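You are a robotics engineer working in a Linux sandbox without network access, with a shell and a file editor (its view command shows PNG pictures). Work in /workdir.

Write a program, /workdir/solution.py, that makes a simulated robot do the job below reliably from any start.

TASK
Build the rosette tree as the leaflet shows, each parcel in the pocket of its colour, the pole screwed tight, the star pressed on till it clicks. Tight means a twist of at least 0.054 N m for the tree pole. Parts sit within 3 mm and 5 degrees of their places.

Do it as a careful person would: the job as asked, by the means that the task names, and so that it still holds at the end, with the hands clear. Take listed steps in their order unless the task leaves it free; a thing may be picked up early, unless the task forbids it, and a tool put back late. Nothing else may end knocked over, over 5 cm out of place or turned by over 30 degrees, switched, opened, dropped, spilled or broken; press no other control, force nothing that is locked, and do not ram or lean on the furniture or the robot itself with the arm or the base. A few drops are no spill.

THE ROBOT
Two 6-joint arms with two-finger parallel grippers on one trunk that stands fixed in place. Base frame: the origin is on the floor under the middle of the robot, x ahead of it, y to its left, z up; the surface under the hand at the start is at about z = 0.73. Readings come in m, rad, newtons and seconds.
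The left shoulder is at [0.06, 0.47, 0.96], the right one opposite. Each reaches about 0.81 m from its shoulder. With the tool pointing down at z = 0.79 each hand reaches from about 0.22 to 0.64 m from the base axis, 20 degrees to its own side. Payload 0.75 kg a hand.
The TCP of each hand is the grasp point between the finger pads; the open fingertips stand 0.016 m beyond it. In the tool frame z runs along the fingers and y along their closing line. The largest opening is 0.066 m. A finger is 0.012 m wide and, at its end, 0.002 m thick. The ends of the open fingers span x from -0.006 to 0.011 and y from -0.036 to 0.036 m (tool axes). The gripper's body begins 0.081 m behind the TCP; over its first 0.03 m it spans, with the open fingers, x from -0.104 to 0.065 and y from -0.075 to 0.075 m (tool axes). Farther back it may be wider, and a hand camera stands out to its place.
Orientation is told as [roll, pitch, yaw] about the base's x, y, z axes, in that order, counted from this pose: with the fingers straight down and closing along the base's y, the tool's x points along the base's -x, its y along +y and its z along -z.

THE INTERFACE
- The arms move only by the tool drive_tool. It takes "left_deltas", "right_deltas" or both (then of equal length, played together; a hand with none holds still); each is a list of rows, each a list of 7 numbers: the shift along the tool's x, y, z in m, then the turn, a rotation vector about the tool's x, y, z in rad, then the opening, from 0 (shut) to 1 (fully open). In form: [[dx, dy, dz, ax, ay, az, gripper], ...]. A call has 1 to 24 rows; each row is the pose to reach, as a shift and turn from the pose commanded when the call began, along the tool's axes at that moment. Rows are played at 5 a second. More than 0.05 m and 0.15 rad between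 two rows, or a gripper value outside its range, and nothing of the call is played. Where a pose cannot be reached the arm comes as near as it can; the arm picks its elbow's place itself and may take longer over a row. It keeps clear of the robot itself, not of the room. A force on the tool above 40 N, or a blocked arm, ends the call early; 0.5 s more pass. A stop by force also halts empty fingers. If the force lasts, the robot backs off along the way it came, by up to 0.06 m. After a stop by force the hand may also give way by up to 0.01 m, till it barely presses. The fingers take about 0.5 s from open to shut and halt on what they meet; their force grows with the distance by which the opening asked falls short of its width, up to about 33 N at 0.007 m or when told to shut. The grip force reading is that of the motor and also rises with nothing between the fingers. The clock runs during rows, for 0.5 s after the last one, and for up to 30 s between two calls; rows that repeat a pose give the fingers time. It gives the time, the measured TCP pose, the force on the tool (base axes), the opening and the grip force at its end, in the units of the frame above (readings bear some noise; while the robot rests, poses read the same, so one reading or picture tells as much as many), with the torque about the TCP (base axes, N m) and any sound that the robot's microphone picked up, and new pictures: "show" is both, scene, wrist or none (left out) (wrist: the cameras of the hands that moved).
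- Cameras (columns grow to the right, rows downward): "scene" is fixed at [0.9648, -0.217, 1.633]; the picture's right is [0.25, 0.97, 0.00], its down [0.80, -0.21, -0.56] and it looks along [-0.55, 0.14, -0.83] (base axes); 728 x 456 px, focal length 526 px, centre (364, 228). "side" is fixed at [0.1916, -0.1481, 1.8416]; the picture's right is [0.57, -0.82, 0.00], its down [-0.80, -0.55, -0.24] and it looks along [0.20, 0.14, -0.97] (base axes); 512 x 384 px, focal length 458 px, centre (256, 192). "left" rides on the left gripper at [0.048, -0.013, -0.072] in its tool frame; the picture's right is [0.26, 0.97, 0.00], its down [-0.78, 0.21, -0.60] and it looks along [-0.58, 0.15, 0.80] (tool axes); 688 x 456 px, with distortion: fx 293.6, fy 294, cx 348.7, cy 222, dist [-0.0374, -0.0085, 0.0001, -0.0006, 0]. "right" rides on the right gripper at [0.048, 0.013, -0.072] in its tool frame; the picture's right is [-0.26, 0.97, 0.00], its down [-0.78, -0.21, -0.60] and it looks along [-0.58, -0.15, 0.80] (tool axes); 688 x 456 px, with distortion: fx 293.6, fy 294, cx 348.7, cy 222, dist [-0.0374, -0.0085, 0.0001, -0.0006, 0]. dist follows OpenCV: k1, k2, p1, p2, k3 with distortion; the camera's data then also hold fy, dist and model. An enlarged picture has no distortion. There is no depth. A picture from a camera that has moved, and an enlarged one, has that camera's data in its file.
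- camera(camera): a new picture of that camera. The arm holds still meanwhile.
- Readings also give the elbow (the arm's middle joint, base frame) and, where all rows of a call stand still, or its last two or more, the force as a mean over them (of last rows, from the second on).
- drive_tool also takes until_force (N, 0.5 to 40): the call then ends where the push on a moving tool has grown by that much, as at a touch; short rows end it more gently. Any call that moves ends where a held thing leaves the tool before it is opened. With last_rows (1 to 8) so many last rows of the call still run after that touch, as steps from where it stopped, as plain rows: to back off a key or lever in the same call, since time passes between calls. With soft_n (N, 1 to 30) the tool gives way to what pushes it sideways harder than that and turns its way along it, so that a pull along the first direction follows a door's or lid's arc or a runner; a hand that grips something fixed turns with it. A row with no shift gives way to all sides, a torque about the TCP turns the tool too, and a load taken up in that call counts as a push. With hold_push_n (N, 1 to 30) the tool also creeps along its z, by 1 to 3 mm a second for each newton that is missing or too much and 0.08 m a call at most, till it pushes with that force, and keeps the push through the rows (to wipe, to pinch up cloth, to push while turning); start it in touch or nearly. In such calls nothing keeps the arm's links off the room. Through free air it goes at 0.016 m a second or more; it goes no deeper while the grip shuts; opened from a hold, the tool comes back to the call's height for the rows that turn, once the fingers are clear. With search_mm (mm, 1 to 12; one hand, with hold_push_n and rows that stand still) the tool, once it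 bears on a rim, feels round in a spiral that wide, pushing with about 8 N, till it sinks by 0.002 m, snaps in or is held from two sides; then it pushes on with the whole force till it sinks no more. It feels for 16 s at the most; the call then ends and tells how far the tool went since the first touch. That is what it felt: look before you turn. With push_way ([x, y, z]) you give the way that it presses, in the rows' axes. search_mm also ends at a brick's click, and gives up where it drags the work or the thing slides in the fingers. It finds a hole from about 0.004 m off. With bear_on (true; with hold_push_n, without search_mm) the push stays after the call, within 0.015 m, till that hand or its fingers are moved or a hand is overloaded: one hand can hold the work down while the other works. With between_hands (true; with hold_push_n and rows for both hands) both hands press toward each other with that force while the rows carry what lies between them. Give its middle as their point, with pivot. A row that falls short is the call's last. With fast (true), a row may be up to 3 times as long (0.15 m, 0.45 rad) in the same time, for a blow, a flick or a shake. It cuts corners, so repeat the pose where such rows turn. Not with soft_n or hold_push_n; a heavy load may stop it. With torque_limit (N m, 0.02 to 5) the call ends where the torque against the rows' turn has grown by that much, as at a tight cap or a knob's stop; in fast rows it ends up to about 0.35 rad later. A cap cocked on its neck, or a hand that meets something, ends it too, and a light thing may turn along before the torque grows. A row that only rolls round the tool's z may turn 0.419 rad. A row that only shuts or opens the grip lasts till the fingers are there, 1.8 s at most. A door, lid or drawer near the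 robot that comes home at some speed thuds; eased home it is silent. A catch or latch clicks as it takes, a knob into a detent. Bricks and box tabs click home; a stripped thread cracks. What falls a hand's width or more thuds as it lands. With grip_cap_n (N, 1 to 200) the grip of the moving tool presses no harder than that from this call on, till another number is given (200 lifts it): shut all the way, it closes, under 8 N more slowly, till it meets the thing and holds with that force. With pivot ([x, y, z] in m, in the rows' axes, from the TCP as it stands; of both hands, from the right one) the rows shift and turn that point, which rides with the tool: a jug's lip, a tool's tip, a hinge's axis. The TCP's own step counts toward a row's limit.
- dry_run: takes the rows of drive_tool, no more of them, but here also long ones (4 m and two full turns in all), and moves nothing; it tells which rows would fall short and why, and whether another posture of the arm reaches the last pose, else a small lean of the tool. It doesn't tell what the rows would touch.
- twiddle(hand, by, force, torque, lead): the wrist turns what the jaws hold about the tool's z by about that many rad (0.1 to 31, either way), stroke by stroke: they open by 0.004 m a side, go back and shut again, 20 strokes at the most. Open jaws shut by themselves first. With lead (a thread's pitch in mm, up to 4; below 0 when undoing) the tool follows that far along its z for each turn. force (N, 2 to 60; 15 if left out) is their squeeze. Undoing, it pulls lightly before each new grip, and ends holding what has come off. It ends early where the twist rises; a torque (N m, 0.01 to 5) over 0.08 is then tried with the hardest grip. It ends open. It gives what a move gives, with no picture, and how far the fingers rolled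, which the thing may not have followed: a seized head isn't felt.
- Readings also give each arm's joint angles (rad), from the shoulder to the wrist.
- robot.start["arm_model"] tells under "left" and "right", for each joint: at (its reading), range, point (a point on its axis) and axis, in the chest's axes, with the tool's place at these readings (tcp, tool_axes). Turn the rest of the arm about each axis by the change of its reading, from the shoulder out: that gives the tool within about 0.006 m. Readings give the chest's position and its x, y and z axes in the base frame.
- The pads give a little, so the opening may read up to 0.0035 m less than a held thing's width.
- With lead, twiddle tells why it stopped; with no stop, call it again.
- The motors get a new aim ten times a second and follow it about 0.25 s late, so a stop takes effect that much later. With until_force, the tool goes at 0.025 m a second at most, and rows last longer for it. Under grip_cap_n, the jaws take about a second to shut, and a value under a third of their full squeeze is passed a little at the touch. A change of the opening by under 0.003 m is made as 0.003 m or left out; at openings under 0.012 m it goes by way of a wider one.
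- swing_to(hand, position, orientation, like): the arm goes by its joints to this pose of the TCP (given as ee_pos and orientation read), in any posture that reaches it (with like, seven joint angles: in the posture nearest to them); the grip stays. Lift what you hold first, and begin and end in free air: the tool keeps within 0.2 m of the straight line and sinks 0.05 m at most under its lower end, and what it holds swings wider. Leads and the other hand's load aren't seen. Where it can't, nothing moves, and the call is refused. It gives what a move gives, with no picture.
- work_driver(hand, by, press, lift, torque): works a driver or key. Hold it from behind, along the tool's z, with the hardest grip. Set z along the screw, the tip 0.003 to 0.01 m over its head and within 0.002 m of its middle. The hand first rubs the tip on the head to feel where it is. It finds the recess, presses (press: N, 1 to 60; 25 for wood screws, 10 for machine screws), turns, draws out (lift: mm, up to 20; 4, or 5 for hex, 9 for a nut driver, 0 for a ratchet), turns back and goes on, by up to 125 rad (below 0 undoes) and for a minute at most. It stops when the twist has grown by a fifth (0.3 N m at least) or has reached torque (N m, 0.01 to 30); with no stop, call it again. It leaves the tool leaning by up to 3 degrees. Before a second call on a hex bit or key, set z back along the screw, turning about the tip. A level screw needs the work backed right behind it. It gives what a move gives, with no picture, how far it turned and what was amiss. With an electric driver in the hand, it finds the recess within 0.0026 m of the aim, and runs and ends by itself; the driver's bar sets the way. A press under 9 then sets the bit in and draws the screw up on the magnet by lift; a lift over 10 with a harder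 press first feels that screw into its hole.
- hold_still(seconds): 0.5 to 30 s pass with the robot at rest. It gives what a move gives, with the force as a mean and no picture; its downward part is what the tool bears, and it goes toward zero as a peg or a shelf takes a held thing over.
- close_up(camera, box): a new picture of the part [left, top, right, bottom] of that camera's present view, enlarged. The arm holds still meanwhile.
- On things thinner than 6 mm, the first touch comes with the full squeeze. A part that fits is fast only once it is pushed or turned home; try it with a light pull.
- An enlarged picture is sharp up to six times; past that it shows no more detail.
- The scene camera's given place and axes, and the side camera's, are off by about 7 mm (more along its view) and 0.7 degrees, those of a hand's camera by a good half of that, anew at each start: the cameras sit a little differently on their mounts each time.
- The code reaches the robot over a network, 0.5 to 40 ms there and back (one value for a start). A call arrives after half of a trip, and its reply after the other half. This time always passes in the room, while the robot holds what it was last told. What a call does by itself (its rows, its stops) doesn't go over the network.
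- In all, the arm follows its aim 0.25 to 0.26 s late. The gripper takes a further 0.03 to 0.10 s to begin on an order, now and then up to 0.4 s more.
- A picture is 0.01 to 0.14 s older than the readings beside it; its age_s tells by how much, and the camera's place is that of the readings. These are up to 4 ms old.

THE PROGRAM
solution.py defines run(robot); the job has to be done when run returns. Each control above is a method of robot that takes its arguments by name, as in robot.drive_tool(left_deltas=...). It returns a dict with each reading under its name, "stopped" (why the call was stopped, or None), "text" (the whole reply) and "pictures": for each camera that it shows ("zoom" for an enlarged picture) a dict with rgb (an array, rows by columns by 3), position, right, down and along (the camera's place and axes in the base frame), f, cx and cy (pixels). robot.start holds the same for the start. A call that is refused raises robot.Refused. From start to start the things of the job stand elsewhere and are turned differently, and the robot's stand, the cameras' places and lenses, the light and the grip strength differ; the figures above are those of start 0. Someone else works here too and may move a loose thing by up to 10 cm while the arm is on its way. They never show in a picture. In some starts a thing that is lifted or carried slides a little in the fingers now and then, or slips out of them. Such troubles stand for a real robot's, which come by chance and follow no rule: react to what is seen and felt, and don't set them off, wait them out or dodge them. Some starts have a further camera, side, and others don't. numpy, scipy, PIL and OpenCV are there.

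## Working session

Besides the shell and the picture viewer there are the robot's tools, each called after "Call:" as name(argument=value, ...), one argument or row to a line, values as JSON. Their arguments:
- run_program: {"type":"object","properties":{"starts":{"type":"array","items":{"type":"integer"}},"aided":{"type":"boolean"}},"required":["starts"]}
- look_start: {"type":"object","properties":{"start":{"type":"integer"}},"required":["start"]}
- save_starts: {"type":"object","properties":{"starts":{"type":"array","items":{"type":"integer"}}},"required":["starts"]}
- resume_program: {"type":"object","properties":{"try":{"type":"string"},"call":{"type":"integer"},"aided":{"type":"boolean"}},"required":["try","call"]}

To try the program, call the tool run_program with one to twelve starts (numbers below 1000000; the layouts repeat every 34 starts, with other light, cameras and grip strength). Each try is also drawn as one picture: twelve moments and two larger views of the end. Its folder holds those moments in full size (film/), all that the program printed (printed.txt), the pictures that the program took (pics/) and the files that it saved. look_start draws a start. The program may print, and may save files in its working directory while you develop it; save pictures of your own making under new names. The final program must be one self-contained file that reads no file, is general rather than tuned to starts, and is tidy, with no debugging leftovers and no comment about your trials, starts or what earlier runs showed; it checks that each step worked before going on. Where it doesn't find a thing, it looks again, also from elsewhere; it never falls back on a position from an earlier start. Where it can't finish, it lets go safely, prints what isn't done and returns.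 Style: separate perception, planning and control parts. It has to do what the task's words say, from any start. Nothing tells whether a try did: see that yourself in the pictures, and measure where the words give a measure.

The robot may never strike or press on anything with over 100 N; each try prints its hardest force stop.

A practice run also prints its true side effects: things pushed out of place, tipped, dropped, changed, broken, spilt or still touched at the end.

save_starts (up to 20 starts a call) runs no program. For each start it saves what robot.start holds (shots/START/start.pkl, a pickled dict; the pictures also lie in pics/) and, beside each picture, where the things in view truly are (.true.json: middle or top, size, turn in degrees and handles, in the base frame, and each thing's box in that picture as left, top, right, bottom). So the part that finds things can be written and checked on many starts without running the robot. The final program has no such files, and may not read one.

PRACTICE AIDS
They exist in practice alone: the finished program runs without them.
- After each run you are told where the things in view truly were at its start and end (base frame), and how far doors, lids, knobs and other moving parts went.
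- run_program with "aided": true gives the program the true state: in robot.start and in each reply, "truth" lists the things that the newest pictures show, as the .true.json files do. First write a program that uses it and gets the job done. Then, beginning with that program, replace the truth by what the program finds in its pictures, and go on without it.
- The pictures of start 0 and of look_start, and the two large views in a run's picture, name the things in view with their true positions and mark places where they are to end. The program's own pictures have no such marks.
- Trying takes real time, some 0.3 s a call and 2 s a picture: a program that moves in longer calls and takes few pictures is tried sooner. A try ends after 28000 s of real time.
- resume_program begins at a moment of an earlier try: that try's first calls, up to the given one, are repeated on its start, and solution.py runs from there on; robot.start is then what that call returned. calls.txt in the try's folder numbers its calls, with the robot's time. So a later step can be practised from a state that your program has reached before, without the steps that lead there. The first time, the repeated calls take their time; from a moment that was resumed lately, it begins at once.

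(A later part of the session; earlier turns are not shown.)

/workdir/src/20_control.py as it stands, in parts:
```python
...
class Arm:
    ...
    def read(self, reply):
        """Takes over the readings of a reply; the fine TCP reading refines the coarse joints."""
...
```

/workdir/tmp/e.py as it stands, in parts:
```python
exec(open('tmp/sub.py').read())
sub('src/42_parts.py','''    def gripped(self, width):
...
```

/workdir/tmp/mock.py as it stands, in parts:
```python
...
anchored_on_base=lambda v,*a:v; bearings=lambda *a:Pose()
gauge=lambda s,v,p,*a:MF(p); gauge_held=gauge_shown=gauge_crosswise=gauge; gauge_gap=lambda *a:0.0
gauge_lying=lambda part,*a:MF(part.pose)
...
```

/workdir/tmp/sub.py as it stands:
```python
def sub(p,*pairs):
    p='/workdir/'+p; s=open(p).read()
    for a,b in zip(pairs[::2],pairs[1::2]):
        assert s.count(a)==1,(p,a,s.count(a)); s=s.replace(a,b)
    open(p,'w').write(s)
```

```bash
cd /workdir && cat src/50_plan.py src/52_sights.py src/55_choose.py
```

```text
# =============================================================================================
# Planning: free room and routes
# =============================================================================================

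class Room:
    """Blocks to keep clear of, each given with its frame."""

    def __init__(self, blocks):
        poses = [frame @ middle for frame, (middle, _, _) in blocks]
        self.R, self.p = np.array([pose.R for pose in poses]), np.array([pose.p for pose in poses])
        self.half, self.corner = (np.array([shape[k] for _, shape in blocks]) for k in (1, 2))

    def distances(self, points, which=slice(None)):
        corner = self.corner[which, None]
        x, y, z = np.moveaxis(np.abs((points - self.p[which, None]) @ self.R[which]) - self.half[which, None], 2, 0)
        x, y = x + corner, y + corner
        side = np.hypot(np.maximum(x, 0), np.maximum(y, 0)) + np.minimum(np.maximum(x, y), 0) - corner
        return np.hypot(np.maximum(side, 0), np.maximum(z, 0)) + np.minimum(np.maximum(side, z), 0)

    def clearance(self, balls):
        """The least distance of any ball, given as place and radius, from any block."""
        rough = (self.distances(balls[::17, :3]) - balls[::17, 3]).min(1)
        return (self.distances(balls[:, :3], rough < rough.min() + 0.035) - balls[:, 3]).min()


class Figure:
    """An arm's hand at some opening, with its load, as balls that grow with their distance from the fingertips."""

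    def __init__(self, arm, opening, loaded=False):
        self.arm = arm
        points = [arm.body_points, fingers(opening).cloud(0.006)]
        if loaded and arm.part:
            points.append(arm.hold.apply(arm.part.solid.cloud(0.009)))
        points = np.concatenate(points)
        self.balls = np.c_[points, 0.035 * np.maximum(np.linalg.norm(points - [0, 0, 0.012], axis=1) - 0.025, 0)]

    def at(self, q):
        elbow, wrist, tool, _ = self.arm.links.chain(q)
        forearm = np.c_[np.linspace(wrist, elbow, 18), np.full(18, 0.04)]
        return np.r_[forearm, np.c_[tool.apply(self.balls[:, :3]), self.balls[:, 3]]]


def arm_blocks(arm, q):
    """An arm as an obstacle for the other one."""
    elbow, wrist, tool, _ = arm.links.chain(q)
    return [(tool, block(35, 60, -75, 17, 25)), (tool @ Pose(None, [-0.024, 0, 0]), block(90, 75, -230, -70, 30)),
            (Pose(rot_between(UP, unit(elbow - wrist)), wrist), drum(45, -30, 330))]


def joint_runs(links, poses):
    """The joint angles along some poses, for each posture of the wrist that gets through them all."""
    for roll in (0.0, np.pi):
        run = [np.full(6, roll)]
        for pose in poses:
            run.append(links.inverse(pose, run[-1]))
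            if run[-1] is None:
                return
        run = np.array(run[1:])
        if links.within_limits(run) and (np.abs(np.diff(run, axis=0)) < 1).all():
            yield run


def posture_cost(links, run):
    """Grows as the arm nears its full stretch, the shoulder its stop or the wrist its straight pose."""
    stretch = np.linalg.norm(np.array([links.chain(q)[1] for q in run]) - links.shoulder, axis=1).max()
    bend = np.abs(run[:, 4]).min() * (np.ptp(np.sign(run[:, 4])) == 0)
    if stretch > 0.598 or bend < 0.12:
        return np.inf
    strains = np.array([(stretch - 0.56) / 0.022, (0.5 - bend) / 0.2, (run[:, 1].max() - links.limits[1, 1]) / 0.04 + 2])
    return (np.maximum(strains, 0) ** 2).sum() + 0.05 * (run[0, 3] ** 2 + run[0, 5] ** 2)


def detours(links, q):
    """Postures round about one: with the tool drawn back, aside and up, and with the arm folded."""
    tool, axes = links.forward(q), np.array([-level(q[0]), level(q[0] + np.pi / 2), UP])
    shifts = itertools.product((0, 0.06, 0.16), (-0.05, 0, 0.05), (0, 0.04, 0.1, 0.2))
    postures = [links.inverse(tool.shifted(np.array(shift) @ axes), q) for shift in shifts] + [np.r_[q[0], -0.55, 1.7, q[3:]]]
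    return [q for q in postures if q is not None and links.within_limits(q)]


def route(figure, room, start, goal, margin=0.02):
    """Joint waypoints from one posture to another that keep clear of the room, by a smaller margin if need be."""
    links, lever = figure.arm.links, np.array([0.6, 0.6, 0.45, 0.2, 0.3, 0.13])
    ends = [(q, room.clearance(figure.at(q))) for q in (start, goal)]

    def length(a, b):
        return np.linalg.norm((b - a) * lever, axis=-1)

    def spare(q):
        need = min(margin, *(min(clear, 0.7 * clear) - 0.001 + 0.12 * length(q, end) for end, clear in ends))
        return room.clearance(figure.at(q)) - need

    def free(a, b):
        gone, whole = 0.0, length(a, b)
        while gone < whole:
            left = spare(a + (b - a) * gone / whole)
            if left < 0:
                return False
            gone += max(0.006, 0.6 * left)
        return True

    if free(start, goal):
        return [goal]
    stops = np.array([start, goal] + [q for q in detours(links, start) + detours(links, goal) if spare(q) > 0])
    costs, tried = length(stops[:, None], stops) + 0.05, set()
    while True:
        total, before = dijkstra(costs, indices=1, return_predecessors=True)
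        if np.isinf(total[0]):
            if margin < 0.005:
                raise Trouble(f"no free route for the {figure.arm.side} arm")
            return route(figure, room, start, goal, margin / 2.2)
        way = [0]
        while way[-1] != 1:
            way.append(before[way[-1]])
        for i, j in set(zip(way, way[1:])) - tried:
            tried.add((i, j))
            if not free(stops[i], stops[j]):
                costs[i, j] = costs[j, i] = np.inf
        if np.isfinite(costs[way[:-1], way[1:]]).all():
            return stops[way[1:]]
# =============================================================================================
# Planning: where to look from
# =============================================================================================

SURVEY = [(0.30, 0.42, 1.02, 0.0, -0.25), (0.42, 0.54, 0.98, -0.2, 0.0), (0.54, 0.42, 1.06, 0.1, 0.0),
          (0.42, 0.42, 0.98, 0.5, 0.0), (0.42, 0.30, 0.92, 1.1, 0.3), (0.35, 0.25, 0.87, 0.6, 0.2),
          (0.23, 0.30, 0.98, 0.0, -0.3), (0.33, 0.22, 0.98, 0.2, -0.2), (0.28, 0.00, 0.93, 0.9, 0.1),
          (0.36, 0.05, 0.95, 0.1, 0.15), (0.40, 0.12, 0.90, 0.9, 0.6), (0.40, 0.20, 1.02, 0.2, 0.8),
          (0.50, 0.20, 1.07, 0.3, 0.1), (0.50, 0.10, 1.07, 0.7, 0.4), (0.58, 0.32, 1.07, 0.4, 0.15)]
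PARKED = (0.25, 0.5, 1.1, 0.0, 0.3)


def posture(arm, x, outward, z, inward, lean):
    """An arm's joints for a pose that is given for either side alike."""
    side = np.sign(arm.links.shoulder[1])
    return arm.links.inverse(Pose(tool_axes(-side * inward, lean), [x, side * outward, z]))


def survey_postures(arm, count):
    """The postures of an arm's survey; they are different ones each time."""
    change = np.array([0.025, 0.04, 0.02, 0.25, 0.1]) * np.sin(count * np.array([2.0, 1.3, 0.5, 4.4, 3.6]))
    postures = [posture(arm, *(stop + change)) for stop in SURVEY]
    return [q for q in postures if q is not None and arm.links.within_limits(q)]


def poses_around(tool, backs, sides, ups):
    """A tool's pose, shifted by millimetres away from where its camera looks, sideways and up."""
    side = tool.R[:, 1]
    axes = np.array([np.cross(UP, side), side, UP]) / 1000
    return [tool.shifted(np.array(shift) @ axes) for shift in itertools.product(backs, sides, ups)]


def poses_facing(arm, point, leans=(0.45, 0.75, 1.0)):
    """Tool poses that point at a place from some way off, on an arm's side of it."""
    headings = math.atan2(*(point - arm.links.shoulder)[1::-1]) + np.linspace(-1.25, 1.25, 11)
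    return [backed_off(Pose(tool_axes(heading, lean), point), distance)
            for heading, lean, distance in itertools.product(headings, leans, (0.07, 0.12, 0.18, 0.25, 0.32))]


def insight(arm, tool, targets, screens):
    """What a picture taken at a tool pose would tell about the targets' place, as an information matrix."""
    camera, screens = arm.camera_at(tool), [*screens, (fingers(arm.width), tool)]
    outlines = [pose.apply(solid.outline(pose.inverse().apply(camera.pose.p), 0.003)[0]) for solid, pose in targets]
    shown = np.prod([in_sight(camera, points, screens, 15).sum() / max(len(points), 10) for points in outlines])
    ray = np.concatenate(outlines).mean(0) - camera.pose.p
    return shown ** (3 / len(targets)) * (np.eye(3) - np.outer(unit(ray), unit(ray))) / (np.linalg.norm(ray) + 0.2) ** 2


def vantages(arm, room, tools, near, targets, screens, last=None):
    """The joints for the two tool poses that together show some targets, each a solid with its pose, best.

    With a `last` pose from which it will be seen in any case, only one more is chosen, which is `near` if none is free.
    """
    figure, options = Figure(arm, arm.width), []
    for tool in tools:
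        q = arm.links.inverse(tool, near)
        if q is not None and arm.links.within_limits(q) and (cost := posture_cost(arm.links, q[None])) < 6:
            told = insight(arm, tool, targets, screens)
            if np.trace(told) > 0.8 and room.clearance(figure.at(q)) > 0.01:
                options.append((told / (1 + cost), [q]))
    pairs = itertools.product(options, [(insight(arm, last, targets, screens), [])]) if last else itertools.combinations(options, 2)
    best = max(pairs, key=lambda pair: np.linalg.eigvalsh(pair[0][0] + pair[1][0])[0], default=None)
    if not best and not last:
        raise Trouble(f"the {arm.side} arm finds no place to look from")
    return best[0][1] + best[1][1] if best else [near]
# =============================================================================================
# Planning: which hand takes and puts a part, and how
# =============================================================================================

Run = collections.namedtuple("Run", "cost arm grasp opening poses joints")
Run.__doc__ = "A way for the tool through some poses that has been found reachable and free."
Errand = collections.namedtuple("Errand", "cost part take spot")
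Errand.__doc__ = "A part to take, and the pose to put it down in, or None if it goes to its seat."

HOVER, BACK_OFF, WIDE_GAP, NARROW_GAP = 0.06, 0.055, 0.014, 0.008


def cheapest(options):
    return min(filter(None, options), key=lambda option: option.cost, default=None)


def backed_off(tool, distance=BACK_OFF):
    return tool.shifted(-distance * tool.R[:, 2])


def best_run(arm, grasp, candidates, near, apart, gap=WIDE_GAP):
    """The best of some lists of poses. The hand may graze the blocks `near`; those `apart` only at a high cost."""
    rated = [Run(posture_cost(arm.links, joints), arm, grasp, grasp.width + gap, poses, joints)
             for poses in candidates for joints in joint_runs(arm.links, poses)]
    figure, near, apart, best = Figure(arm, grasp.width + gap), Room(near), Room(apart), None
    for run in sorted(rated, key=lambda run: run.cost):
        if run.cost >= min(20, best.cost if best else np.inf):
            break
        least = 0.02
        for balls in map(figure.at, run.joints[::-1]):
            least = min(least, apart.clearance(balls))
            if least < -0.006 or near.clearance(balls) < -0.0025:
                break
        else:
            closeness = ((0.02 - least) / 0.012) ** 4 + 4000 * max(0, 0.001 - least)
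            best = cheapest([best, run._replace(cost=run.cost + closeness)])
    return best


class Planner:
    RELAY_COST, HARD = 4, 12

    def __init__(self, scene, arms):
        self.scene, self.arms = scene, arms

    def room(self, arm, more=()):
        """All that an arm has to keep clear of."""
        scene, other = self.scene, arm.mate
        load = other.part.blocks_at(other.pose @ other.hold) if other.part else []
        return Room([*scene.ground(), *scene.tree(), *scene.things(), *arm_blocks(other, other.q), *load, *more])

    def take(self, arm, part, grasp, lying):
        """The best way down to a part that lies, or is to lie, in some pose."""
        scene, tools = self.scene, [pose @ grasp.pose for pose in part.alike(lying)]
        if part.kind == "pole":
            candidates = [[backed_off(tool), tool.shifted(UP * HOVER), tool] for tool in tools]
        else:
            candidates = [[tool.shifted(UP * HOVER * share) for share in (1, 0.35, 0)] for tool in tools]
        afloat = np.clip(Room(scene.ground()).distances(lying.apply(part.solid.quads.reshape(-1, 3))).min(), -0.01, 0.003)
        near = [(frame.shifted(afloat * UP), shape) for frame, shape in scene.ground()] + part.blocks_at(lying)
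        apart = scene.tree() + scene.things(part)
        best = None
        for gap, cost in [(WIDE_GAP, grasp.cost), (NARROW_GAP, grasp.cost + 2)]:
            if not best or best.cost > cost + 3:
                run = best_run(arm, grasp, candidates, near, apart, gap)
                best = cheapest([best, run and run._replace(cost=run.cost + cost)])
        return best

    def put(self, arm, part, grasp, hold):
        """The best way to bring a part to its seat and to leave it; `hold` is its pose in the tool's frame."""
        scene, seat = self.scene, self.scene.seat(part)
        if part.kind == "pole":
            return self.stroke(arm, grasp, hold)
        rise = 0.04 if part.kind == "parcel" else scene.pole.pose.p[2] - seat.p[2] + part.height + 0.025
        candidates = [[tool.shifted(seat.R[:, 2] * rise * share) for share in (1, 0.6, 0.3, 0)] + [backed_off(tool)]
                      for tool in (pose @ hold.inverse() for pose in part.alike(seat))]
        return best_run(arm, grasp, candidates, scene.ground() + scene.tree(), scene.things(part))

    def stroke(self, arm, grasp, hold):
        """The longest good clockwise turn of the hand round the standing pole."""
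        scene, pole = self.scene, self.scene.pole
        tools = [pose @ hold.inverse() for pose in pole.alike(scene.seat(pole))][::-1] * 2
        for count in range(7, 2, -1):
            candidates = [[tools[k].shifted(UP * 0.04)] + tools[k:k + count] for k in range(pole.turns)]
            run = best_run(arm, grasp, candidates, scene.ground(), scene.tree() + scene.things(pole))
            if run and run.cost < 15 - 1.5 * count:
                return run._replace(cost=run.cost + 1.5 * (7 - count))

    def seating_costs(self, part):
        """What it costs to seat a part, for each arm and grasp with which that can be done."""
        return {(arm, grasp): run.cost for arm in self.arms for grasp in part.grasps
                if grasp.exact and (run := self.put(arm, part, grasp, grasp.pose.inverse()))}

    def direct(self, part, lying, costs):
        """The best way to take a part so that it can go straight to its seat."""
        best = None
        for (arm, grasp), cost in sorted(costs.items(), key=lambda item: item[1] + item[0][1].cost):
            if not best or cost + grasp.cost < best.cost:
                take = self.take(arm, part, grasp, lying)
                best = cheapest([best, take and Errand(take.cost + cost, part, take, None)])
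        return best

    def spots(self, part):
        """Poses in which a part can lie on free mat before the tree, those with most room first."""
        scene = self.scene
        low, high = scene.mat + np.array([[1], [-1]]) * (0.03 if part.kind == "rosette" else 0.05)
        grid = np.mgrid[low[0]:high[0]:0.015, low[1]:high[1]:0.015].reshape(2, -1).T
        grid = grid[(grid[:, 0] < scene.base.p[0]) & (np.linalg.norm(grid - scene.base.p[:2], axis=1) > 0.13)]
        points = np.c_[grid, np.full(len(grid), scene.mat_top + 0.004)]
        size = np.linalg.norm(part.solid.quads - [0, 0, part.middle], axis=2).max()
        spare = Room(scene.tree() + scene.things(part)).distances(points).min(0) - size
        while spare.max(initial=0) > 0.004:
            point = points[np.minimum(spare, 0.04).argmax()]
            spare[np.linalg.norm(points - point, axis=1) < 0.04] = 0
            yield from (Pose(R, point + UP * (height - 0.004) - R[:, 2] * part.middle)
                        for R, height in part.rests[::4])

    def relay(self, part, costs, limit=np.inf):
        """The best way to shift a part to a spot from which it can be taken for its seat."""
        takes = [self.take(arm, part, grasp, part.pose) for arm in self.arms for grasp in part.grasps]
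        takes, best = sorted(filter(None, takes), key=lambda run: run.cost)[:5], None
        for count, spot in enumerate(self.spots(part) if takes and costs else ()):
            if limit < self.RELAY_COST + takes[0].cost + min(costs.values()) + count / 8:
                break
            onward = self.direct(part, spot, costs)
            for take in takes if onward else ():
                cost = self.RELAY_COST + take.cost + onward.cost
                down = cost < limit and self.take(take.arm, part, take.grasp.firm, spot)
                if down and cost + down.cost - down.grasp.cost < limit:
                    limit = cost + down.cost - down.grasp.cost
                    best = Errand(limit, part, take, spot)
        return best

    def errand(self, wanted):
        """The best errand that brings on a part like the wanted one, or None."""
        parts = [part for part in self.scene.loose() if part.name == wanted.name and part.pose]
        costs = self.seating_costs(wanted)
        best = cheapest(self.direct(part, part.pose, costs) for part in parts)
        for part in parts if wanted.kind != "pole" else ():
            if not best or best.cost > 2 * self.RELAY_COST:
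                best = cheapest([best, self.relay(part, costs, best.cost if best else np.inf)])
        return best

    def clearing(self, wanted, limit):
        """An errand that shifts a part out of the wanted one's way, if the two together cost less than a limit."""
        others = [part for part in self.scene.loose() if part.pose and part is not wanted and part.kind != "pole"]
        for part in sorted(others, key=lambda part: np.linalg.norm(part.centre - wanted.centre))[:4]:
            pose, part.pose = part.pose, None
            freed, part.pose = self.errand(wanted), pose
            costs = {(arm, grasp): 0 for arm in self.arms for grasp in part.grasps if grasp.exact}
            if freed and (errand := self.relay(part, costs, limit - freed.cost)):
                return errand

    def next_errand(self):
        """The best errand for the part that is due, or one that first makes room for it, or None."""
        due = [part for part in self.scene.due() if part.pose]
        errand = self.errand(self.scene.due()[0])
        if errand and errand.cost < self.HARD:
            return errand
        return next(filter(None, (self.clearing(part, errand.cost if errand else np.inf) for part in due)), errand)

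    def rescue(self):
        """An errand that shifts a part now which the growing tree would put out of reach, or None."""
        loose = self.scene.loose()
        poses, hard = [part.pose for part in loose], []
        for wanted in loose:
            errand = self.errand(wanted)
            part = errand.part if errand else next(part for part in self.scene.loose() if part.name == wanted.name)
            if part.pose and part.kind != "pole" and (not errand or errand.cost > self.HARD):
                hard.append((part, self.seating_costs(part), errand.cost - self.RELAY_COST if errand else np.inf))
            part.pose, part.placed = self.scene.seat(part), True
        for part, pose in zip(loose, poses):
            part.pose, part.placed = pose, False
        return next(filter(None, (self.relay(*case) for case in hard)), None)
```

```bash
cd /workdir && python3 - <<'P'
exec(open('tmp/sub.py').read())
sub('tmp/mock.py',"gauge_held=gauge_shown=gauge_crosswise=gauge;","gauge_held=gauge_crosswise=gauge; gauge_shown=lambda part,v,p,*a:(p,0.9);")
P
(OMP_NUM_THREADS=1 python3 tmp/mock.py 0 1 2 3 > tmp/m1.txt 2>&1 &  OMP_NUM_THREADS=1 python3 tmp/mock.py 6 10 12 15 > tmp/m2.txt 2>&1; wait); cat tmp/m1.txt tmp/m2.txt
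```

```text
0 left 0 calls 898 cpu 54 sep 41 85 dist 15 41 foot [[55, 40, 20]] 
1 left 0 calls 902 cpu 62 sep 41 86 dist 15 41 foot [[58, 40, 26]] redp:R7
2 left 0 calls 942 cpu 59 sep 42 86 dist 15 27 foot [[84, 40, 20]] blup:R10*
3 left 0 calls 908 cpu 56 sep 42 86 dist 15 27 foot [[85, 40, 20]] 
6 left 0 calls 955 cpu 50 sep 43 57 dist 20 41 foot [[57, 40, 33]] redb:R7* Tm0.009 giar:L4* litr:L4*
10 left 0 calls 932 cpu 65 sep 56 86 dist 15 41 foot [[71, 40, 20]] gols:R10*
12 left 0 calls 943 cpu 63 sep 42 86 dist 15 41 foot [[43, 40, 26]] redb:R8* brot:L5 giar:L5 redb:L4*
15 left 0 calls 892 cpu 53 sep 41 86 dist 15 41 foot [[57, 40, 20]] 
```

```bash
cd /workdir && ls runs | tail -80 | tr '\n' ' '; echo; grep -h "TROUBLE" runs/04[4-8]*/log.txt | sed 's/^#[0-9]* [0-9]*s TROUBLE //' | sed 's/the [a-z]* [a-z]* rosette/the ROS/' | cut -c1-90 | sort | uniq -c | sort -rn | head -40; grep "not in the hand" runs/0[34]*/log.txt | cut -c1-140
```

```text
012_start5 013_start5 014_start5 015_start5 016_start5 017_start5 018_start5 019_start5 020_start5 021_start5 022_start5 023_start5 024_start5 025_start5 026_start5 027_start5 028_start5 029_start0 029_start1 030_start0 030_start15 030_start16 030_start17 030_start18 030_start2 030_start3 030_start7 031_start3 032_start0 033_start0 034_start0 035_start0 036_start0 037_start0 038_start0 039_start0 040_start1 040_start4 040_start5 040_start6 041_start1 041_start10 041_start11 041_start12 041_start2 041_start3 041_start4 041_start5 041_start6 041_start7 041_start8 041_start9 042_start1 042_start18 042_start2 042_start4 042_start5 042_start6 042_start7 042_start9 043_start1 043_start4 043_start5 043_start6 043_start7 043_start9 044_start6 045_start0 046_start6 047_start5 048_start1 048_start10 048_start11 048_start12 048_start13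 048_start14 048_start36 048_start39 048_start52 048_start6 
     13 the watching hand does not find its bearings
     10 the ROS does not sit well in the hand
      7 the ROS is not where it was seen
      3 the pole's stud does not go into the base
      2 the wooden pole does not sit well in the hand
      2 the red parcel does not sit well in the hand
      2 the left arm finds no place to look from
      2 the blue parcel does not go into its pocket
      2 the ROS has tipped in the hand
      2 the ROS does not go onto the pole
      1 the red parcel is not in the hand
      1 the red parcel does not sit in its place
      1 the red parcel does not go into its pocket
      1 the gold star is not where it was seen
      1 the gold star does not sit well in the hand
      1 the blue parcel is not where it was seen
runs/042_start5/log.txt:#112 240s TROUBLE the red bead is not in the hand
runs/042_start7/log.txt:#1372 2892s TROUBLE the little cream rosette is not in the hand
runs/043_start4/log.txt:#1292 2594s TROUBLE the small green rosette is not in the hand
runs/048_start1/log.txt:#155 299s TROUBLE the red parcel is not in the hand
```

Call:
run_program(
  starts=[1,52,12,14],
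)

```text
start 1: the program ran to its end; ended at 1970 s after 1524 calls; force stops 0; side effects: none; picture: runs/049_start1/film.png
truly, at the start (base frame, m): red toy parcel middle [0.565, -0.138, 0.751], turned 140.0 degrees; blue toy parcel middle [0.38, -0.04, 0.751], turned 21.0 degrees; red toy parcel middle [0.561, -0.069, 0.751], turned -109.0 degrees; blue toy parcel middle [0.269, -0.233, 0.751], turned -56.0 degrees; tree trunk middle [0.576, 0.016, 0.764], turned 20.0 degrees; giant green rosette middle [0.525, 0.226, 0.751], turned -2.0 degrees; red spacer bead middle [0.263, 0.142, 0.744], turned 93.0 degrees; huge cream rosette middle [0.497, -0.458, 0.751], turned -18.0 degrees; red spacer bead middle [0.381, 0.114, 0.744], turned -124.0 degrees; large green rosette middle [0.442, -0.267, 0.75], turned -90.0 degrees; red spacer bead middle [0.354, 0.158, 0.744], turned -21.0 degrees; medium cream rosette middle [0.442, 0.04, 0.75], turned -90.0 degrees; red spacer bead middle [0.283, -0.119, 0.744], turned -120.0 degrees; small green rosette middle [0.277, -0.437, 0.75], turned -110.0 degrees; red spacer bead middle [0.331, -0.037, 0.744], turned -118.0 degrees; little cream rosette middle [0.387, 0.317, 0.74], turned -56.0 degrees
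truly, at the end (base frame, m): red toy parcel middle [0.507, -0.146, 0.765], turned -180.0 degrees; blue toy parcel middle [0.507, -0.075, 0.765], turned 0.0 degrees; red toy parcel middle [0.436, -0.075, 0.765], turned 0.0 degrees; blue toy parcel middle [0.436, -0.146, 0.765], turned -180.0 degrees; tree trunk middle [0.472, -0.11, 0.786], turned 37.0 degrees; giant green rosette middle [0.472, -0.11, 0.814], turned -53.0 degrees; red spacer bead middle [0.472, -0.11, 0.855], turned 52.0 degrees; huge cream rosette middle [0.472, -0.11, 0.839], turned -7.0 degrees; red spacer bead middle [0.471, -0.11, 0.88], turned -142.0 degrees; large green rosette middle [0.471, -0.11, 0.864], turned -95.0 degrees; red spacer bead middle [0.471, -0.11, 0.93], turned -95.0 degrees; medium cream rosette middle [0.471, -0.11, 0.889], turned -72.0 degrees; red spacer bead middle [0.472, -0.111, 0.831], turned 175.0 degrees; small green rosette middle [0.471, -0.11, 0.914], turned 174.0 degrees; red spacer bead middle [0.471, -0.11, 0.905], turned -49.0 degrees; little cream rosette middle [0.471, -0.11, 0.94], turned -79.0 degrees
#282 T: the wooden pole does not sit well in the hand
#953 T: the red bead is not where it was seen
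The tree is built.
calls 1511 real 2822s

start 52: the program ran to its end; ended at 2399 s after 1843 calls; force stops 0; side effects: none; picture: runs/049_start52/film.png
truly, at the start (base frame, m): red toy parcel middle [0.354, -0.067, 0.751], turned -88.0 degrees; blue toy parcel middle [0.42, 0.133, 0.751], turned 157.0 degrees; red toy parcel middle [0.376, 0.042, 0.751], turned -147.0 degrees; blue toy parcel middle [0.458, -0.041, 0.751], turned 131.0 degrees; tree trunk middle [0.625, 0.15, 0.764], turned 153.0 degrees; giant green rosette middle [0.718, 0.347, 0.751], turned 161.0 degrees; red spacer bead middle [0.419, 0.304, 0.744], turned -75.0 degrees; huge cream rosette middle [0.638, -0.302, 0.751], turned -2.0 degrees; red spacer bead middle [0.459, 0.26, 0.744], turned -50.0 degrees; large green rosette middle [0.542, -0.117, 0.75], turned -90.0 degrees; red spacer bead middle [0.567, 0.369, 0.744], turned -82.0 degrees; medium cream rosette middle [0.54, 0.282, 0.75], turned 78.0 degrees; red spacer bead middle [0.364, 0.127, 0.744], turned 170.0 degrees; small green rosette middle [0.491, -0.336, 0.746], turned -178.0 degrees; red spacer bead middle [0.478, 0.068, 0.744], turned -60.0 degrees; little cream rosette middle [0.433, 0.446, 0.74], turned -126.0 degrees
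truly, at the end (base frame, m): red toy parcel middle [0.537, 0.075, 0.765], turned 0.0 degrees; blue toy parcel middle [0.608, 0.075, 0.765], turned -90.0 degrees; red toy parcel middle [0.607, 0.003, 0.765], turned -90.0 degrees; blue toy parcel middle [0.536, 0.003, 0.765], turned 180.0 degrees; tree trunk middle [0.571, 0.039, 0.786], turned -174.0 degrees; giant green rosette middle [0.571, 0.039, 0.814], turned 94.0 degrees; huge cream rosette middle [0.572, 0.039, 0.839], turned 51.0 degrees; large green rosette middle [0.572, 0.039, 0.864], turned -128.0 degrees; red spacer bead middle [0.572, 0.039, 0.905], turned -113.0 degrees; medium cream rosette middle [0.572, 0.039, 0.889], turned 107.0 degrees; red spacer bead middle [0.572, 0.039, 0.88], turned -173.0 degrees; small green rosette middle [0.572, 0.039, 0.914], turned -173.0 degrees; red spacer bead middle [0.572, 0.04, 0.93], turned -130.0 degrees; little cream rosette middle [0.572, 0.04, 0.94], turned -174.0 degrees; red spacer bead middle [0.572, 0.039, 0.955], turned -18.0 degrees; tiny green rosette middle [0.572, 0.04, 0.965], turned 159.0 degrees
#332 T: the pole's stud does not go into the base
#379 T: the pole's stud does not go into the base
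#423 T: the pole's stud does not go into the base
#1704 T: the tiny green rosette does not go onto the pole
The tree is built.
calls 1824 real 3412s

start 12: the program ran to its end; ended at 1955 s after 1503 calls; force stops 0; side effects: none; picture: runs/049_start12/film.png
truly, at the start (base frame, m): red toy parcel middle [0.327, -0.159, 0.751], turned 47.0 degrees; blue toy parcel middle [0.317, -0.027, 0.751], turned 49.0 degrees; red toy parcel middle [0.317, -0.091, 0.751], turned 102.0 degrees; blue toy parcel middle [0.322, -0.257, 0.751], turned 43.0 degrees; tree trunk middle [0.609, 0.052, 0.764], turned -48.0 degrees; giant green rosette middle [0.604, 0.219, 0.751], turned -171.0 degrees; red spacer bead middle [0.374, 0.179, 0.744], turned 117.0 degrees; huge cream rosette middle [0.622, -0.462, 0.75], turned -15.0 degrees; red spacer bead middle [0.299, 0.143, 0.744], turned -100.0 degrees; large green rosette middle [0.492, -0.267, 0.75], turned -90.0 degrees; red spacer bead middle [0.415, 0.249, 0.735], turned 86.0 degrees; medium cream rosette middle [0.497, 0.062, 0.75], turned 143.0 degrees; red spacer bead middle [0.397, -0.021, 0.744], turned -48.0 degrees; small green rosette middle [0.457, -0.379, 0.75], turned 175.0 degrees; red spacer bead middle [0.412, -0.11, 0.744], turned -90.0 degrees; little cream rosette middle [0.47, 0.172, 0.749], turned 1.0 degrees
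truly, at the end (base frame, m): red toy parcel middle [0.486, -0.075, 0.765], turned -90.0 degrees; blue toy parcel middle [0.557, -0.075, 0.765], turned 90.0 degrees; red toy parcel middle [0.557, -0.146, 0.765], turned 0.0 degrees; blue toy parcel middle [0.486, -0.146, 0.765], turned 90.0 degrees; tree trunk middle [0.522, -0.111, 0.786], turned -39.0 degrees; giant green rosette middle [0.521, -0.111, 0.814], turned -173.0 degrees; huge cream rosette middle [0.521, -0.111, 0.839], turned 52.0 degrees; red spacer bead middle [0.521, -0.111, 0.88], turned 173.0 degrees; large green rosette middle [0.521, -0.11, 0.864], turned -75.0 degrees; medium cream rosette middle [0.521, -0.111, 0.889], turned -163.0 degrees; red spacer bead middle [0.521, -0.111, 0.905], turned 37.0 degrees; small green rosette middle [0.521, -0.111, 0.914], turned 172.0 degrees; red spacer bead middle [0.521, -0.111, 0.831], turned -37.0 degrees; little cream rosette middle [0.521, -0.111, 0.94], turned -33.0 degrees; red spacer bead middle [0.521, -0.111, 0.855], turned -128.0 degrees; tiny green rosette middle [0.521, -0.111, 0.965], turned -51.0 degrees
#323 T: the wooden pole does not sit well in the hand
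The tree is built.
calls 1486 real 2824s

start 14: the program ran to its end; ended at 1861 s after 1441 calls; force stops 0; side effects: none; picture: runs/049_start14/film.png
truly, at the start (base frame, m): red toy parcel middle [0.425, -0.051, 0.751], turned -11.0 degrees; blue toy parcel middle [0.355, 0.032, 0.751], turned -7.0 degrees; red toy parcel middle [0.308, 0.039, 0.751], turned -149.0 degrees; blue toy parcel middle [0.308, -0.125, 0.751], turned -74.0 degrees; tree trunk middle [0.59, 0.123, 0.764], turned 51.0 degrees; giant green rosette middle [0.602, 0.304, 0.751], turned 144.0 degrees; red spacer bead middle [0.361, 0.262, 0.744], turned 171.0 degrees; huge cream rosette middle [0.593, -0.314, 0.751], turned -61.0 degrees; red spacer bead middle [0.351, 0.123, 0.744], turned -149.0 degrees; large green rosette middle [0.492, -0.167, 0.75], turned -90.0 degrees; red spacer bead middle [0.332, 0.313, 0.744], turned -134.0 degrees; medium cream rosette middle [0.448, 0.203, 0.75], turned -94.0 degrees; red spacer bead middle [0.298, -0.02, 0.744], turned -67.0 degrees; small green rosette middle [0.396, -0.346, 0.75], turned -53.0 degrees; red spacer bead middle [0.412, -0.01, 0.744], turned -90.0 degrees; little cream rosette middle [0.401, 0.324, 0.749], turned 7.0 degrees
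truly, at the end (base frame, m): red toy parcel middle [0.487, 0.025, 0.765], turned -90.0 degrees; blue toy parcel middle [0.559, 0.024, 0.765], turned 0.0 degrees; red toy parcel middle [0.558, -0.047, 0.765], turned 180.0 degrees; blue toy parcel middle [0.487, -0.047, 0.765], turned -90.0 degrees; tree trunk middle [0.522, -0.011, 0.786], turned 38.0 degrees; giant green rosette middle [0.523, -0.01, 0.814], turned 125.0 degrees; red spacer bead middle [0.522, -0.011, 0.93], turned 136.0 degrees; huge cream rosette middle [0.522, -0.011, 0.839], turned -31.0 degrees; red spacer bead middle [0.522, -0.011, 0.831], turned 172.0 degrees; large green rosette middle [0.522, -0.011, 0.864], turned -84.0 degrees; red spacer bead middle [0.522, -0.011, 0.905], turned -159.0 degrees; medium cream rosette middle [0.523, -0.011, 0.889], turned -144.0 degrees; red spacer bead middle [0.522, -0.011, 0.855], turned -67.0 degrees; small green rosette middle [0.522, -0.011, 0.914], turned -1.0 degrees; red spacer bead middle [0.523, -0.01, 0.955], turned -33.0 degrees; little cream rosette middle [0.522, -0.011, 0.94], turned -11.0 degrees
The tree is built.
calls 1427 real 2577s
```

```bash
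cd /workdir; cp -r src tmp/src_049; for r in runs/049_*; do echo == $r; grep -c resisted $r/log.txt; grep -E "GAP" $r/log.txt | awk '{printf "%s ", $4}'; echo; grep -E "press " $r/log.txt | tail -1 | cut -c1-200; grep -E "check_star" $r/log.txt | cut -c1-200; grep -i "heard" $r/calls.log | cut -c1-60,200-400 | head; done
```

```text
== runs/049_start1
1
2.60 2.40 2.30 1.80 1.80 1.20 1.40 1.20 0.90 0.60 0.40 -0.20 -0.20 -0.20 -0.20 -0.20 -0.20 
#1506 2805s    press 4 [-0.4 -0.2 -1.4] [0.3 1.2 8.7] ['heard: snap']
#1506 drive_tool {'right_deltas': 2} | t: 1962.1 ; right joi
== runs/049_start12
1
2.70 2.40 2.40 2.10 1.90 1.80 1.60 1.30 0.90 0.80 0.60 0.30 -0.20 -0.20 -0.20 -0.20 -0.20 -0.20 
#1481 2809s    press 6 [-0.4 -0.2 -1.4] [-0.5 -2.4  8.6] ['heard: snap']
#1481 drive_tool {'right_deltas': 2} | t: 1948.0 ; right joi
== runs/049_start14
1
2.90 2.70 2.40 2.10 1.80 1.60 1.40 1.20 0.90 0.60 0.20 -0.20 -0.20 -0.20 -0.20 -0.20 -0.20 
#1422 2564s    press 2 [0.3 0.1 -1.3] [-2.2 -4.9  8.1] ['heard: snap']
#1422 drive_tool {'right_deltas': 2} | t: 1853.4 ; right joi
== runs/049_start52
0
3.00 2.80 2.80 2.60 2.50 2.30 2.20 2.00 1.80 1.70 1.50 1.40 1.20 1.00 0.90 0.70 0.50 0.30 -0.20 -0.20 -0.20 -0.20 -0.20 -0.20 -0.20 -0.20 
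#1819 3402s    press 4 [0.1 1.0 -2.0] [ -9.6 -15.3   6.5] ['heard: snap']
#1819 drive_tool {'right_deltas': 2} | t: 2391.3 ; right joi
```

```bash
cd /workdir && cat tmp/lg.sh; tmp/lg.sh 049_start52 290 470 200 | cut -c1-170
```

```text
#!/bin/bash
# usage: lg.sh run_startS from to [n=include nudges]
awk -v a=$2 -v b=$3 '{n=substr($1,2)+0} /^#/ && n>=a && n<=b' /workdir/runs/$1/log.txt | { [ -n "$4" ] && cat || grep -v nudge; } | sed -E 's/^(#[0-9]+) [0-9]+s +/\1 /; s/check_//; s/ +/ /g' | cut -c1-120
#291 g31 held wooden_pole n1 sup 0.47 d [0.6 -0.3 -1.2] [0.0 0.0 -0.0]
#303 g32 bearings BASE n1 sup 0.94 d [0.1 -0.2 1.0] [-0.0 -0.1 0.1]
#303 g33 bearings BASE n1 sup 0.92 d [-0.6 -0.3 0.1] [0.0 0.1 0.0]
#303 g34 hanging_pole POLE_FOOT n2 sup 0.97 d [2.0 3.0 1.1] [0.6 -0.0 -0.0]
#303 adopt shift [-1.9 -1.7 -1.2]
#303 FOOT [2.2 2.1 15.8]
#305 nudge [-0.9 -0.2 2.2] step [0.0 7.1 -3.1 2.2 3.7 2.4] err [0.3 -6.4 4.8 -1.3 1.6 6.4]
#306 nudge [0.3 0.2 0.9] step [0.0 10.3 -6.8 2.1 -1.8 -7.7] err [-0.1 -1.9 3.5 9.7 0.7 -6.2]
#307 nudge [0.2 0.1 -0.9] step [0.0 3.8 -2.2 -4.4 -1.7 0.0] err [0.1 2.6 -2.3 -0.4 -0.7 -1.8]
#308 nudge [-0.7 -0.4 -1.1] step [0.0 -2.3 1.5 0.0 0.0 2.8] err [0.0 0.4 0.8 -4.6 0.5 2.5]
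#309 nudge [1.1 0.3 1.6] step [0.0 0.0 -1.6 2.5 0.0 -0.8] err [-0.4 -1.5 -1.0 2.2 -0.4 -4.5]
#310 nudge [-0.1 0.8 -0.5] step [0.0 1.0 1.9 0.0 0.0 2.8] err [0.5 4.1 -6.3 -3.1 0.1 6.3]
#311 nudge [-2.1 -2.4 -5.0] step [-0.4 -3.5 4.5 0.0 0.0 -3.1] err [-0.1 1.1 7.9 -6.7 1.7 1.0]
#312 nudge [1.1 0.5 1.8] step [0.0 3.8 -9.1 9.8 -2.0 -5.9] err [-0.1 -0.2 -4.3 -1.9 -0.2 0.9]
#313 nudge [0.9 0.8 1.2] step [0.0 0.3 4.5 2.7 0.0 -1.7] err [0.1 1.4 -4.8 1.4 0.2 1.9]
#314 nudge [0.6 -0.2 1.3] step [0.0 -1.5 5.1 -0.8 0.0 -2.4] err [0.7 -3.3 0.7 -4.4 1.7 -1.4]
#315 nudge [2.4 1.8 3.1] step [-0.5 7.3 -1.7 7.2 -2.7 -2.7] err [-0.4 4.3 -17.1 -10.7 -1.2 9.7]
#316 nudge [2.0 1.4 3.4] step [0.0 -3.3 14.5 6.7 0.0 -5.0] err [-0.0 0.4 -10.3 -5.0 0.9 4.8]
#317 nudge [1.8 1.2 3.4] step [0.0 -0.6 10.8 5.8 0.0 -5.7] err [-0.0 -0.1 -9.5 -5.7 -0.0 5.6]
#318 nudge [2.0 2.2 5.1] step [0.0 4.2 8.2 8.2 0.0 -9.1] err [0.2 -3.2 -2.2 14.5 -3.1 -9.9]
#319 nudge [2.0 2.2 5.1] step [0.0 1.8 6.9 -6.8 1.7 1.2] err [0.1 -2.2 -5.8 8.2 -1.7 -3.1]
#320 nudge [2.0 2.1 5.1] step [0.0 2.0 6.2 -7.5 1.7 2.3] err [-0.1 -2.1 -6.0 7.5 -1.9 -2.3]
#332 g35 bearings BASE n1 sup 0.93 d [1.7 1.4 0.8] [0.0 -0.0 -0.0]
#332 g36 bearings BASE n1 sup 0.91 d [0.8 1.0 0.5] [-0.0 0.0 -0.1]
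#332 g37 hanging_pole POLE_FOOT n2 sup 0.89 d [1.4 0.1 -0.1] [0.3 -0.6 0.0]
#332 adopt shift [-0.1 0.5 0.1]
#332 FOOT [4.4 3.6 3.1]
#332 TROUBLE the pole's stud does not go into the base
#332 RECOVER
#333 DELIVER wooden pole 9
#338 g38 held wooden_pole n1 sup 0.87 d [0.3 -0.2 -1.2] [0.0 0.0 -0.0]
#350 g39 bearings BASE n1 sup 0.97 d [1.9 0.2 1.1] [-0.1 -0.0 0.1]
#350 g40 bearings BASE n1 sup 0.84 d [1.2 0.8 0.9] [0.1 0.1 -0.1]
#350 g41 hanging_pole POLE_FOOT n2 sup 0.96 d [-0.9 0.4 0.7] [-0.1 0.0 -0.0]
#350 adopt shift [0.9 -0.7 -0.6]
#350 FOOT [1.7 -2.6 11.3]
#352 nudge [-0.1 -0.0 0.5] step [0.0 6.3 2.1 4.6 -4.6 -8.1] err [-0.3 -0.1 -1.7 -3.1 -0.3 5.9]
#353 nudge [-0.5 -0.2 -1.2] step [0.4 3.9 0.6 5.7 0.0 -9.5] err [-0.2 1.9 -0.4 -0.6 -0.7 2.8]
#354 nudge [0.0 -0.5 -0.8] step [0.0 0.3 0.7 3.9 0.0 -7.0] err [-0.2 0.9 -0.8 -3.5 0.4 3.2]
#355 nudge [-0.7 -0.3 -0.4] step [0.4 -1.1 1.3 4.2 -1.2 -4.1] err [-0.9 0.1 1.3 -2.6 -5.6 -1.3]
#356 nudge [0.4 -0.1 0.8] step [0.8 -0.3 -0.4 4.2 5.1 0.0] err [-0.6 -0.9 -0.8 -1.2 -0.0 1.8]
#357 nudge [-1.1 -0.3 -2.4] step [0.7 0.8 0.9 1.3 0.0 -2.3] err [0.6 1.1 6.8 9.7 -0.4 -9.6]
#358 nudge [0.1 -1.4 1.0] step [-0.5 -2.0 -3.9 -5.0 0.0 4.2] err [-1.1 -4.7 3.4 -7.0 1.8 3.9]
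#359 nudge [1.4 2.1 4.9] step [1.1 10.5 -7.0 6.6 -1.7 -4.3] err [1.8 -3.7 -5.8 -1.4 -0.1 -1.5]
#360 nudge [0.4 2.0 3.8] step [-1.9 3.8 5.9 1.9 0.0 1.0] err [1.3 -1.3 -9.2 -6.7 1.6 14.1]
#361 nudge [1.2 1.2 3.4] step [-1.4 2.1 6.7 2.8 -1.7 -9.4] err [0.3 -1.7 -6.6 -2.9 2.0 7.2]
#362 nudge [1.2 0.7 3.4] step [-0.3 5.7 5.4 5.5 -2.8 -11.0] err [0.0 -2.7 -5.3 -5.9 0.7 5.8]
#363 nudge [1.4 0.6 2.3] step [0.0 2.6 5.7 6.7 -1.0 -6.8] err [0.2 -1.7 -2.7 0.5 1.1 -3.0]
#364 nudge [1.4 0.6 2.4] step [0.0 1.1 4.7 2.7 -1.2 0.0] err [0.1 -1.6 -3.2 0.6 1.6 -2.0]
#365 nudge [1.4 0.6 4.3] step [0.0 5.6 2.4 2.8 -2.3 -3.2] err [-0.0 -5.3 -2.5 -2.7 2.0 3.2]
#366 nudge [1.3 0.8 4.3] step [0.0 5.4 2.4 2.7 -2.1 -3.2] err [0.2 -5.2 -2.4 -1.2 2.1 2.8]
#367 nudge [1.3 0.8 4.3] step [0.0 5.1 2.6 1.5 -2.1 -3.2] err [0.0 -5.1 -2.6 -1.5 2.1 3.2]
#379 g42 bearings BASE n1 sup 0.94 d [0.9 1.2 1.2] [-0.1 -0.0 0.1]
#379 g43 bearings BASE n1 sup 0.84 d [-0.0 1.3 0.6] [0.1 0.0 0.1]
#379 g44 hanging_pole POLE_FOOT n2 sup 0.92 d [0.6 -0.3 0.7] [-0.1 0.1 -0.0]
#379 adopt shift [-0.8 0.1 -0.7]
#379 FOOT [3.1 1.9 3.8]
#379 TROUBLE the pole's stud does not go into the base
#379 RECOVER
#380 DELIVER wooden pole 8
#385 g45 held wooden_pole n1 sup 0.87 d [0.0 -0.0 -1.2] [0.0 0.0 -0.0]
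#397 g46 bearings BASE n1 sup 0.94 d [1.7 1.0 1.1] [-0.0 -0.0 0.1]
#397 g47 bearings BASE n1 sup 0.92 d [0.9 1.1 0.4] [0.0 -0.0 -0.1]
#397 g48 hanging_pole POLE_FOOT n2 sup 0.96 d [-0.5 -0.2 1.0] [-0.1 -0.0 -0.0]
#397 adopt shift [0.5 -0.1 -1.0]
#397 FOOT [2.3 1.8 20.2]
#399 nudge [0.7 0.4 0.7] step [0.0 2.5 0.0 3.2 -1.8 -5.0] err [0.2 0.6 -2.6 2.2 1.6 0.8]
#400 nudge [-0.4 0.1 -0.5] step [0.0 3.0 1.9 1.2 -2.4 -5.3] err [-0.2 1.4 -1.9 -2.6 -0.2 5.5]
#401 nudge [-1.3 0.2 -0.6] step [0.0 1.2 0.8 3.6 0.0 -7.0] err [0.3 1.3 -2.4 -7.3 -1.5 11.0]
#402 nudge [0.5 -0.4 0.2] step [-0.4 -0.9 1.4 5.8 1.0 -9.2] err [-0.5 -0.3 -0.8 -2.1 1.7 2.1]
#403 nudge [0.1 0.0 0.3] step [0.6 0.0 2.1 4.1 -1.6 -4.4] err [-0.6 0.2 -1.6 -2.4 -1.6 2.2]
#404 nudge [0.4 1.1 3.3] step [0.6 4.8 0.0 6.0 0.0 -7.2] err [0.8 -4.3 0.1 1.3 -0.2 -1.4]
#405 nudge [-0.3 0.1 1.2] step [-0.7 3.8 1.9 1.5 0.0 -1.8] err [0.0 -2.4 1.1 -1.6 -0.5 1.7]
#406 nudge [1.8 1.6 4.0] step [0.0 6.6 -2.4 4.1 0.0 -5.3] err [0.3 -2.2 -4.9 3.9 0.4 -2.8]
#407 nudge [1.6 0.8 2.5] step [-0.3 1.9 6.0 -2.0 0.0 0.0] err [-0.1 -0.8 -4.8 0.3 0.4 -0.1]
#408 nudge [1.4 1.1 2.5] step [0.0 0.9 4.6 0.0 0.0 0.9] err [0.1 -0.6 -3.9 3.8 -0.0 -0.8]
#409 nudge [0.6 1.3 4.4] step [0.0 4.7 2.9 -1.3 -1.5 -3.2] err [-0.1 -4.7 -1.7 1.3 -2.1 2.7]
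#410 nudge [0.8 1.2 4.5] step [0.0 4.8 1.8 -1.1 1.9 -2.9] err [0.0 -4.9 -1.7 1.3 -1.9 1.3]
#411 nudge [0.8 1.2 4.5] step [0.0 4.8 1.9 -1.0 1.9 -1.7] err [-0.0 -4.8 -1.9 1.0 -1.9 1.7]
#423 g49 bearings BASE n1 sup 0.93 d [1.3 1.5 0.5] [0.1 -0.0 0.0]
#423 g50 bearings BASE n1 sup 0.82 d [0.2 1.2 0.8] [0.1 0.0 0.1]
#423 g51 hanging_pole POLE_FOOT n2 sup 0.94 d [0.8 -0.3 -0.0] [-0.0 -0.3 -0.0]
#423 adopt shift [-0.2 0.3 0.0]
#423 FOOT [2.8 2.2 3.7]
#423 TROUBLE the pole's stud does not go into the base
#423 RECOVER
#424 DELIVER wooden pole 7
#429 g52 held wooden_pole n1 sup 0.86 d [-0.2 0.1 -0.0] [0.0 0.0 -0.0]
#441 g53 bearings BASE n1 sup 0.94 d [1.5 1.2 1.0] [-0.0 -0.0 0.1]
#441 g54 bearings BASE n1 sup 0.86 d [0.8 0.8 0.6] [0.1 0.1 -0.1]
#441 g55 hanging_pole POLE_FOOT n2 sup 0.95 d [-0.5 0.4 -0.2] [0.1 0.1 -0.0]
#441 adopt shift [0.2 -0.2 0.2]
#441 FOOT [2.5 1.8 20.3]
#443 nudge [0.4 0.0 2.2] step [0.0 8.2 0.4 4.8 0.0 -2.1] err [-0.1 -3.3 -0.3 -3.1 -0.6 1.7]
#444 nudge [0.2 1.1 3.3] step [0.3 7.1 -0.9 5.4 0.0 -4.9] err [0.6 -3.5 -2.0 -0.7 -0.6 3.7]
#445 nudge [1.0 -0.3 1.5] step [-0.6 6.0 1.5 2.7 0.0 -6.3] err [-0.8 -2.0 -0.2 -0.9 -0.5 -2.5]
#446 nudge [0.1 0.2 0.7] step [0.8 1.7 1.3 2.7 0.0 0.0] err [0.4 -1.4 0.9 0.7 0.3 -1.7]
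#447 nudge [0.2 0.0 0.4] step [-0.4 6.3 -1.9 3.3 -1.1 -3.4] err [0.3 -1.2 0.9 0.4 0.6 -1.8]
#448 nudge [0.5 0.7 1.9] step [0.0 5.2 -1.6 3.2 -1.5 -2.9] err [-0.0 -1.6 -1.9 0.2 0.1 1.0]
#449 nudge [0.2 0.2 0.4] step [0.0 1.6 2.0 0.0 0.0 -1.5] err [0.4 -0.8 0.4 1.6 1.1 -1.6]
#450 nudge [-0.1 0.2 0.3] step [-0.6 4.8 -1.2 2.0 -2.1 -2.8] err [0.3 -0.5 0.4 -0.1 -1.2 -2.4]
#462 g56 bearings BASE n1 sup 0.90 d [1.7 1.6 0.9] [-0.1 -0.0 -0.1]
#462 g57 bearings BASE n1 sup 0.85 d [0.8 1.4 0.7] [0.0 0.1 -0.2]
#462 g58 hanging_pole POLE_FOOT n2 sup 0.89 d [0.1 -0.1 0.4] [0.2 0.0 0.0]
#462 adopt shift [-0.1 0.5 -0.5]
#462 FOOT [-0.2 -0.0 -3.6]
#466 g59 bearings BASE n1 sup 0.84 d [1.4 1.4 0.5] [0.1 0.1 -0.2]
#466 GAP 3.00
#468 nudge [-0.1 0.6 -0.3] step [-2.8 2.1 10.7 16.7 -9.1 -16.4] err [1.0 1.0 -2.4 -3.5 1.9 -4.7]
#469 nudge [-0.0 0.1 0.9] step [-0.7 -1.1 4.0 8.7 -2.0 0.0] err [-0.9 -0.0 -3.1 -6.2 -3.2 3.6]
#470 nudge [-1.5 -0.2 -2.4] step [0.8 0.0 3.0 6.0 3.0 -4.1] err [0.5 -0.2 5.0 -5.6 -1.0 0.5]
```

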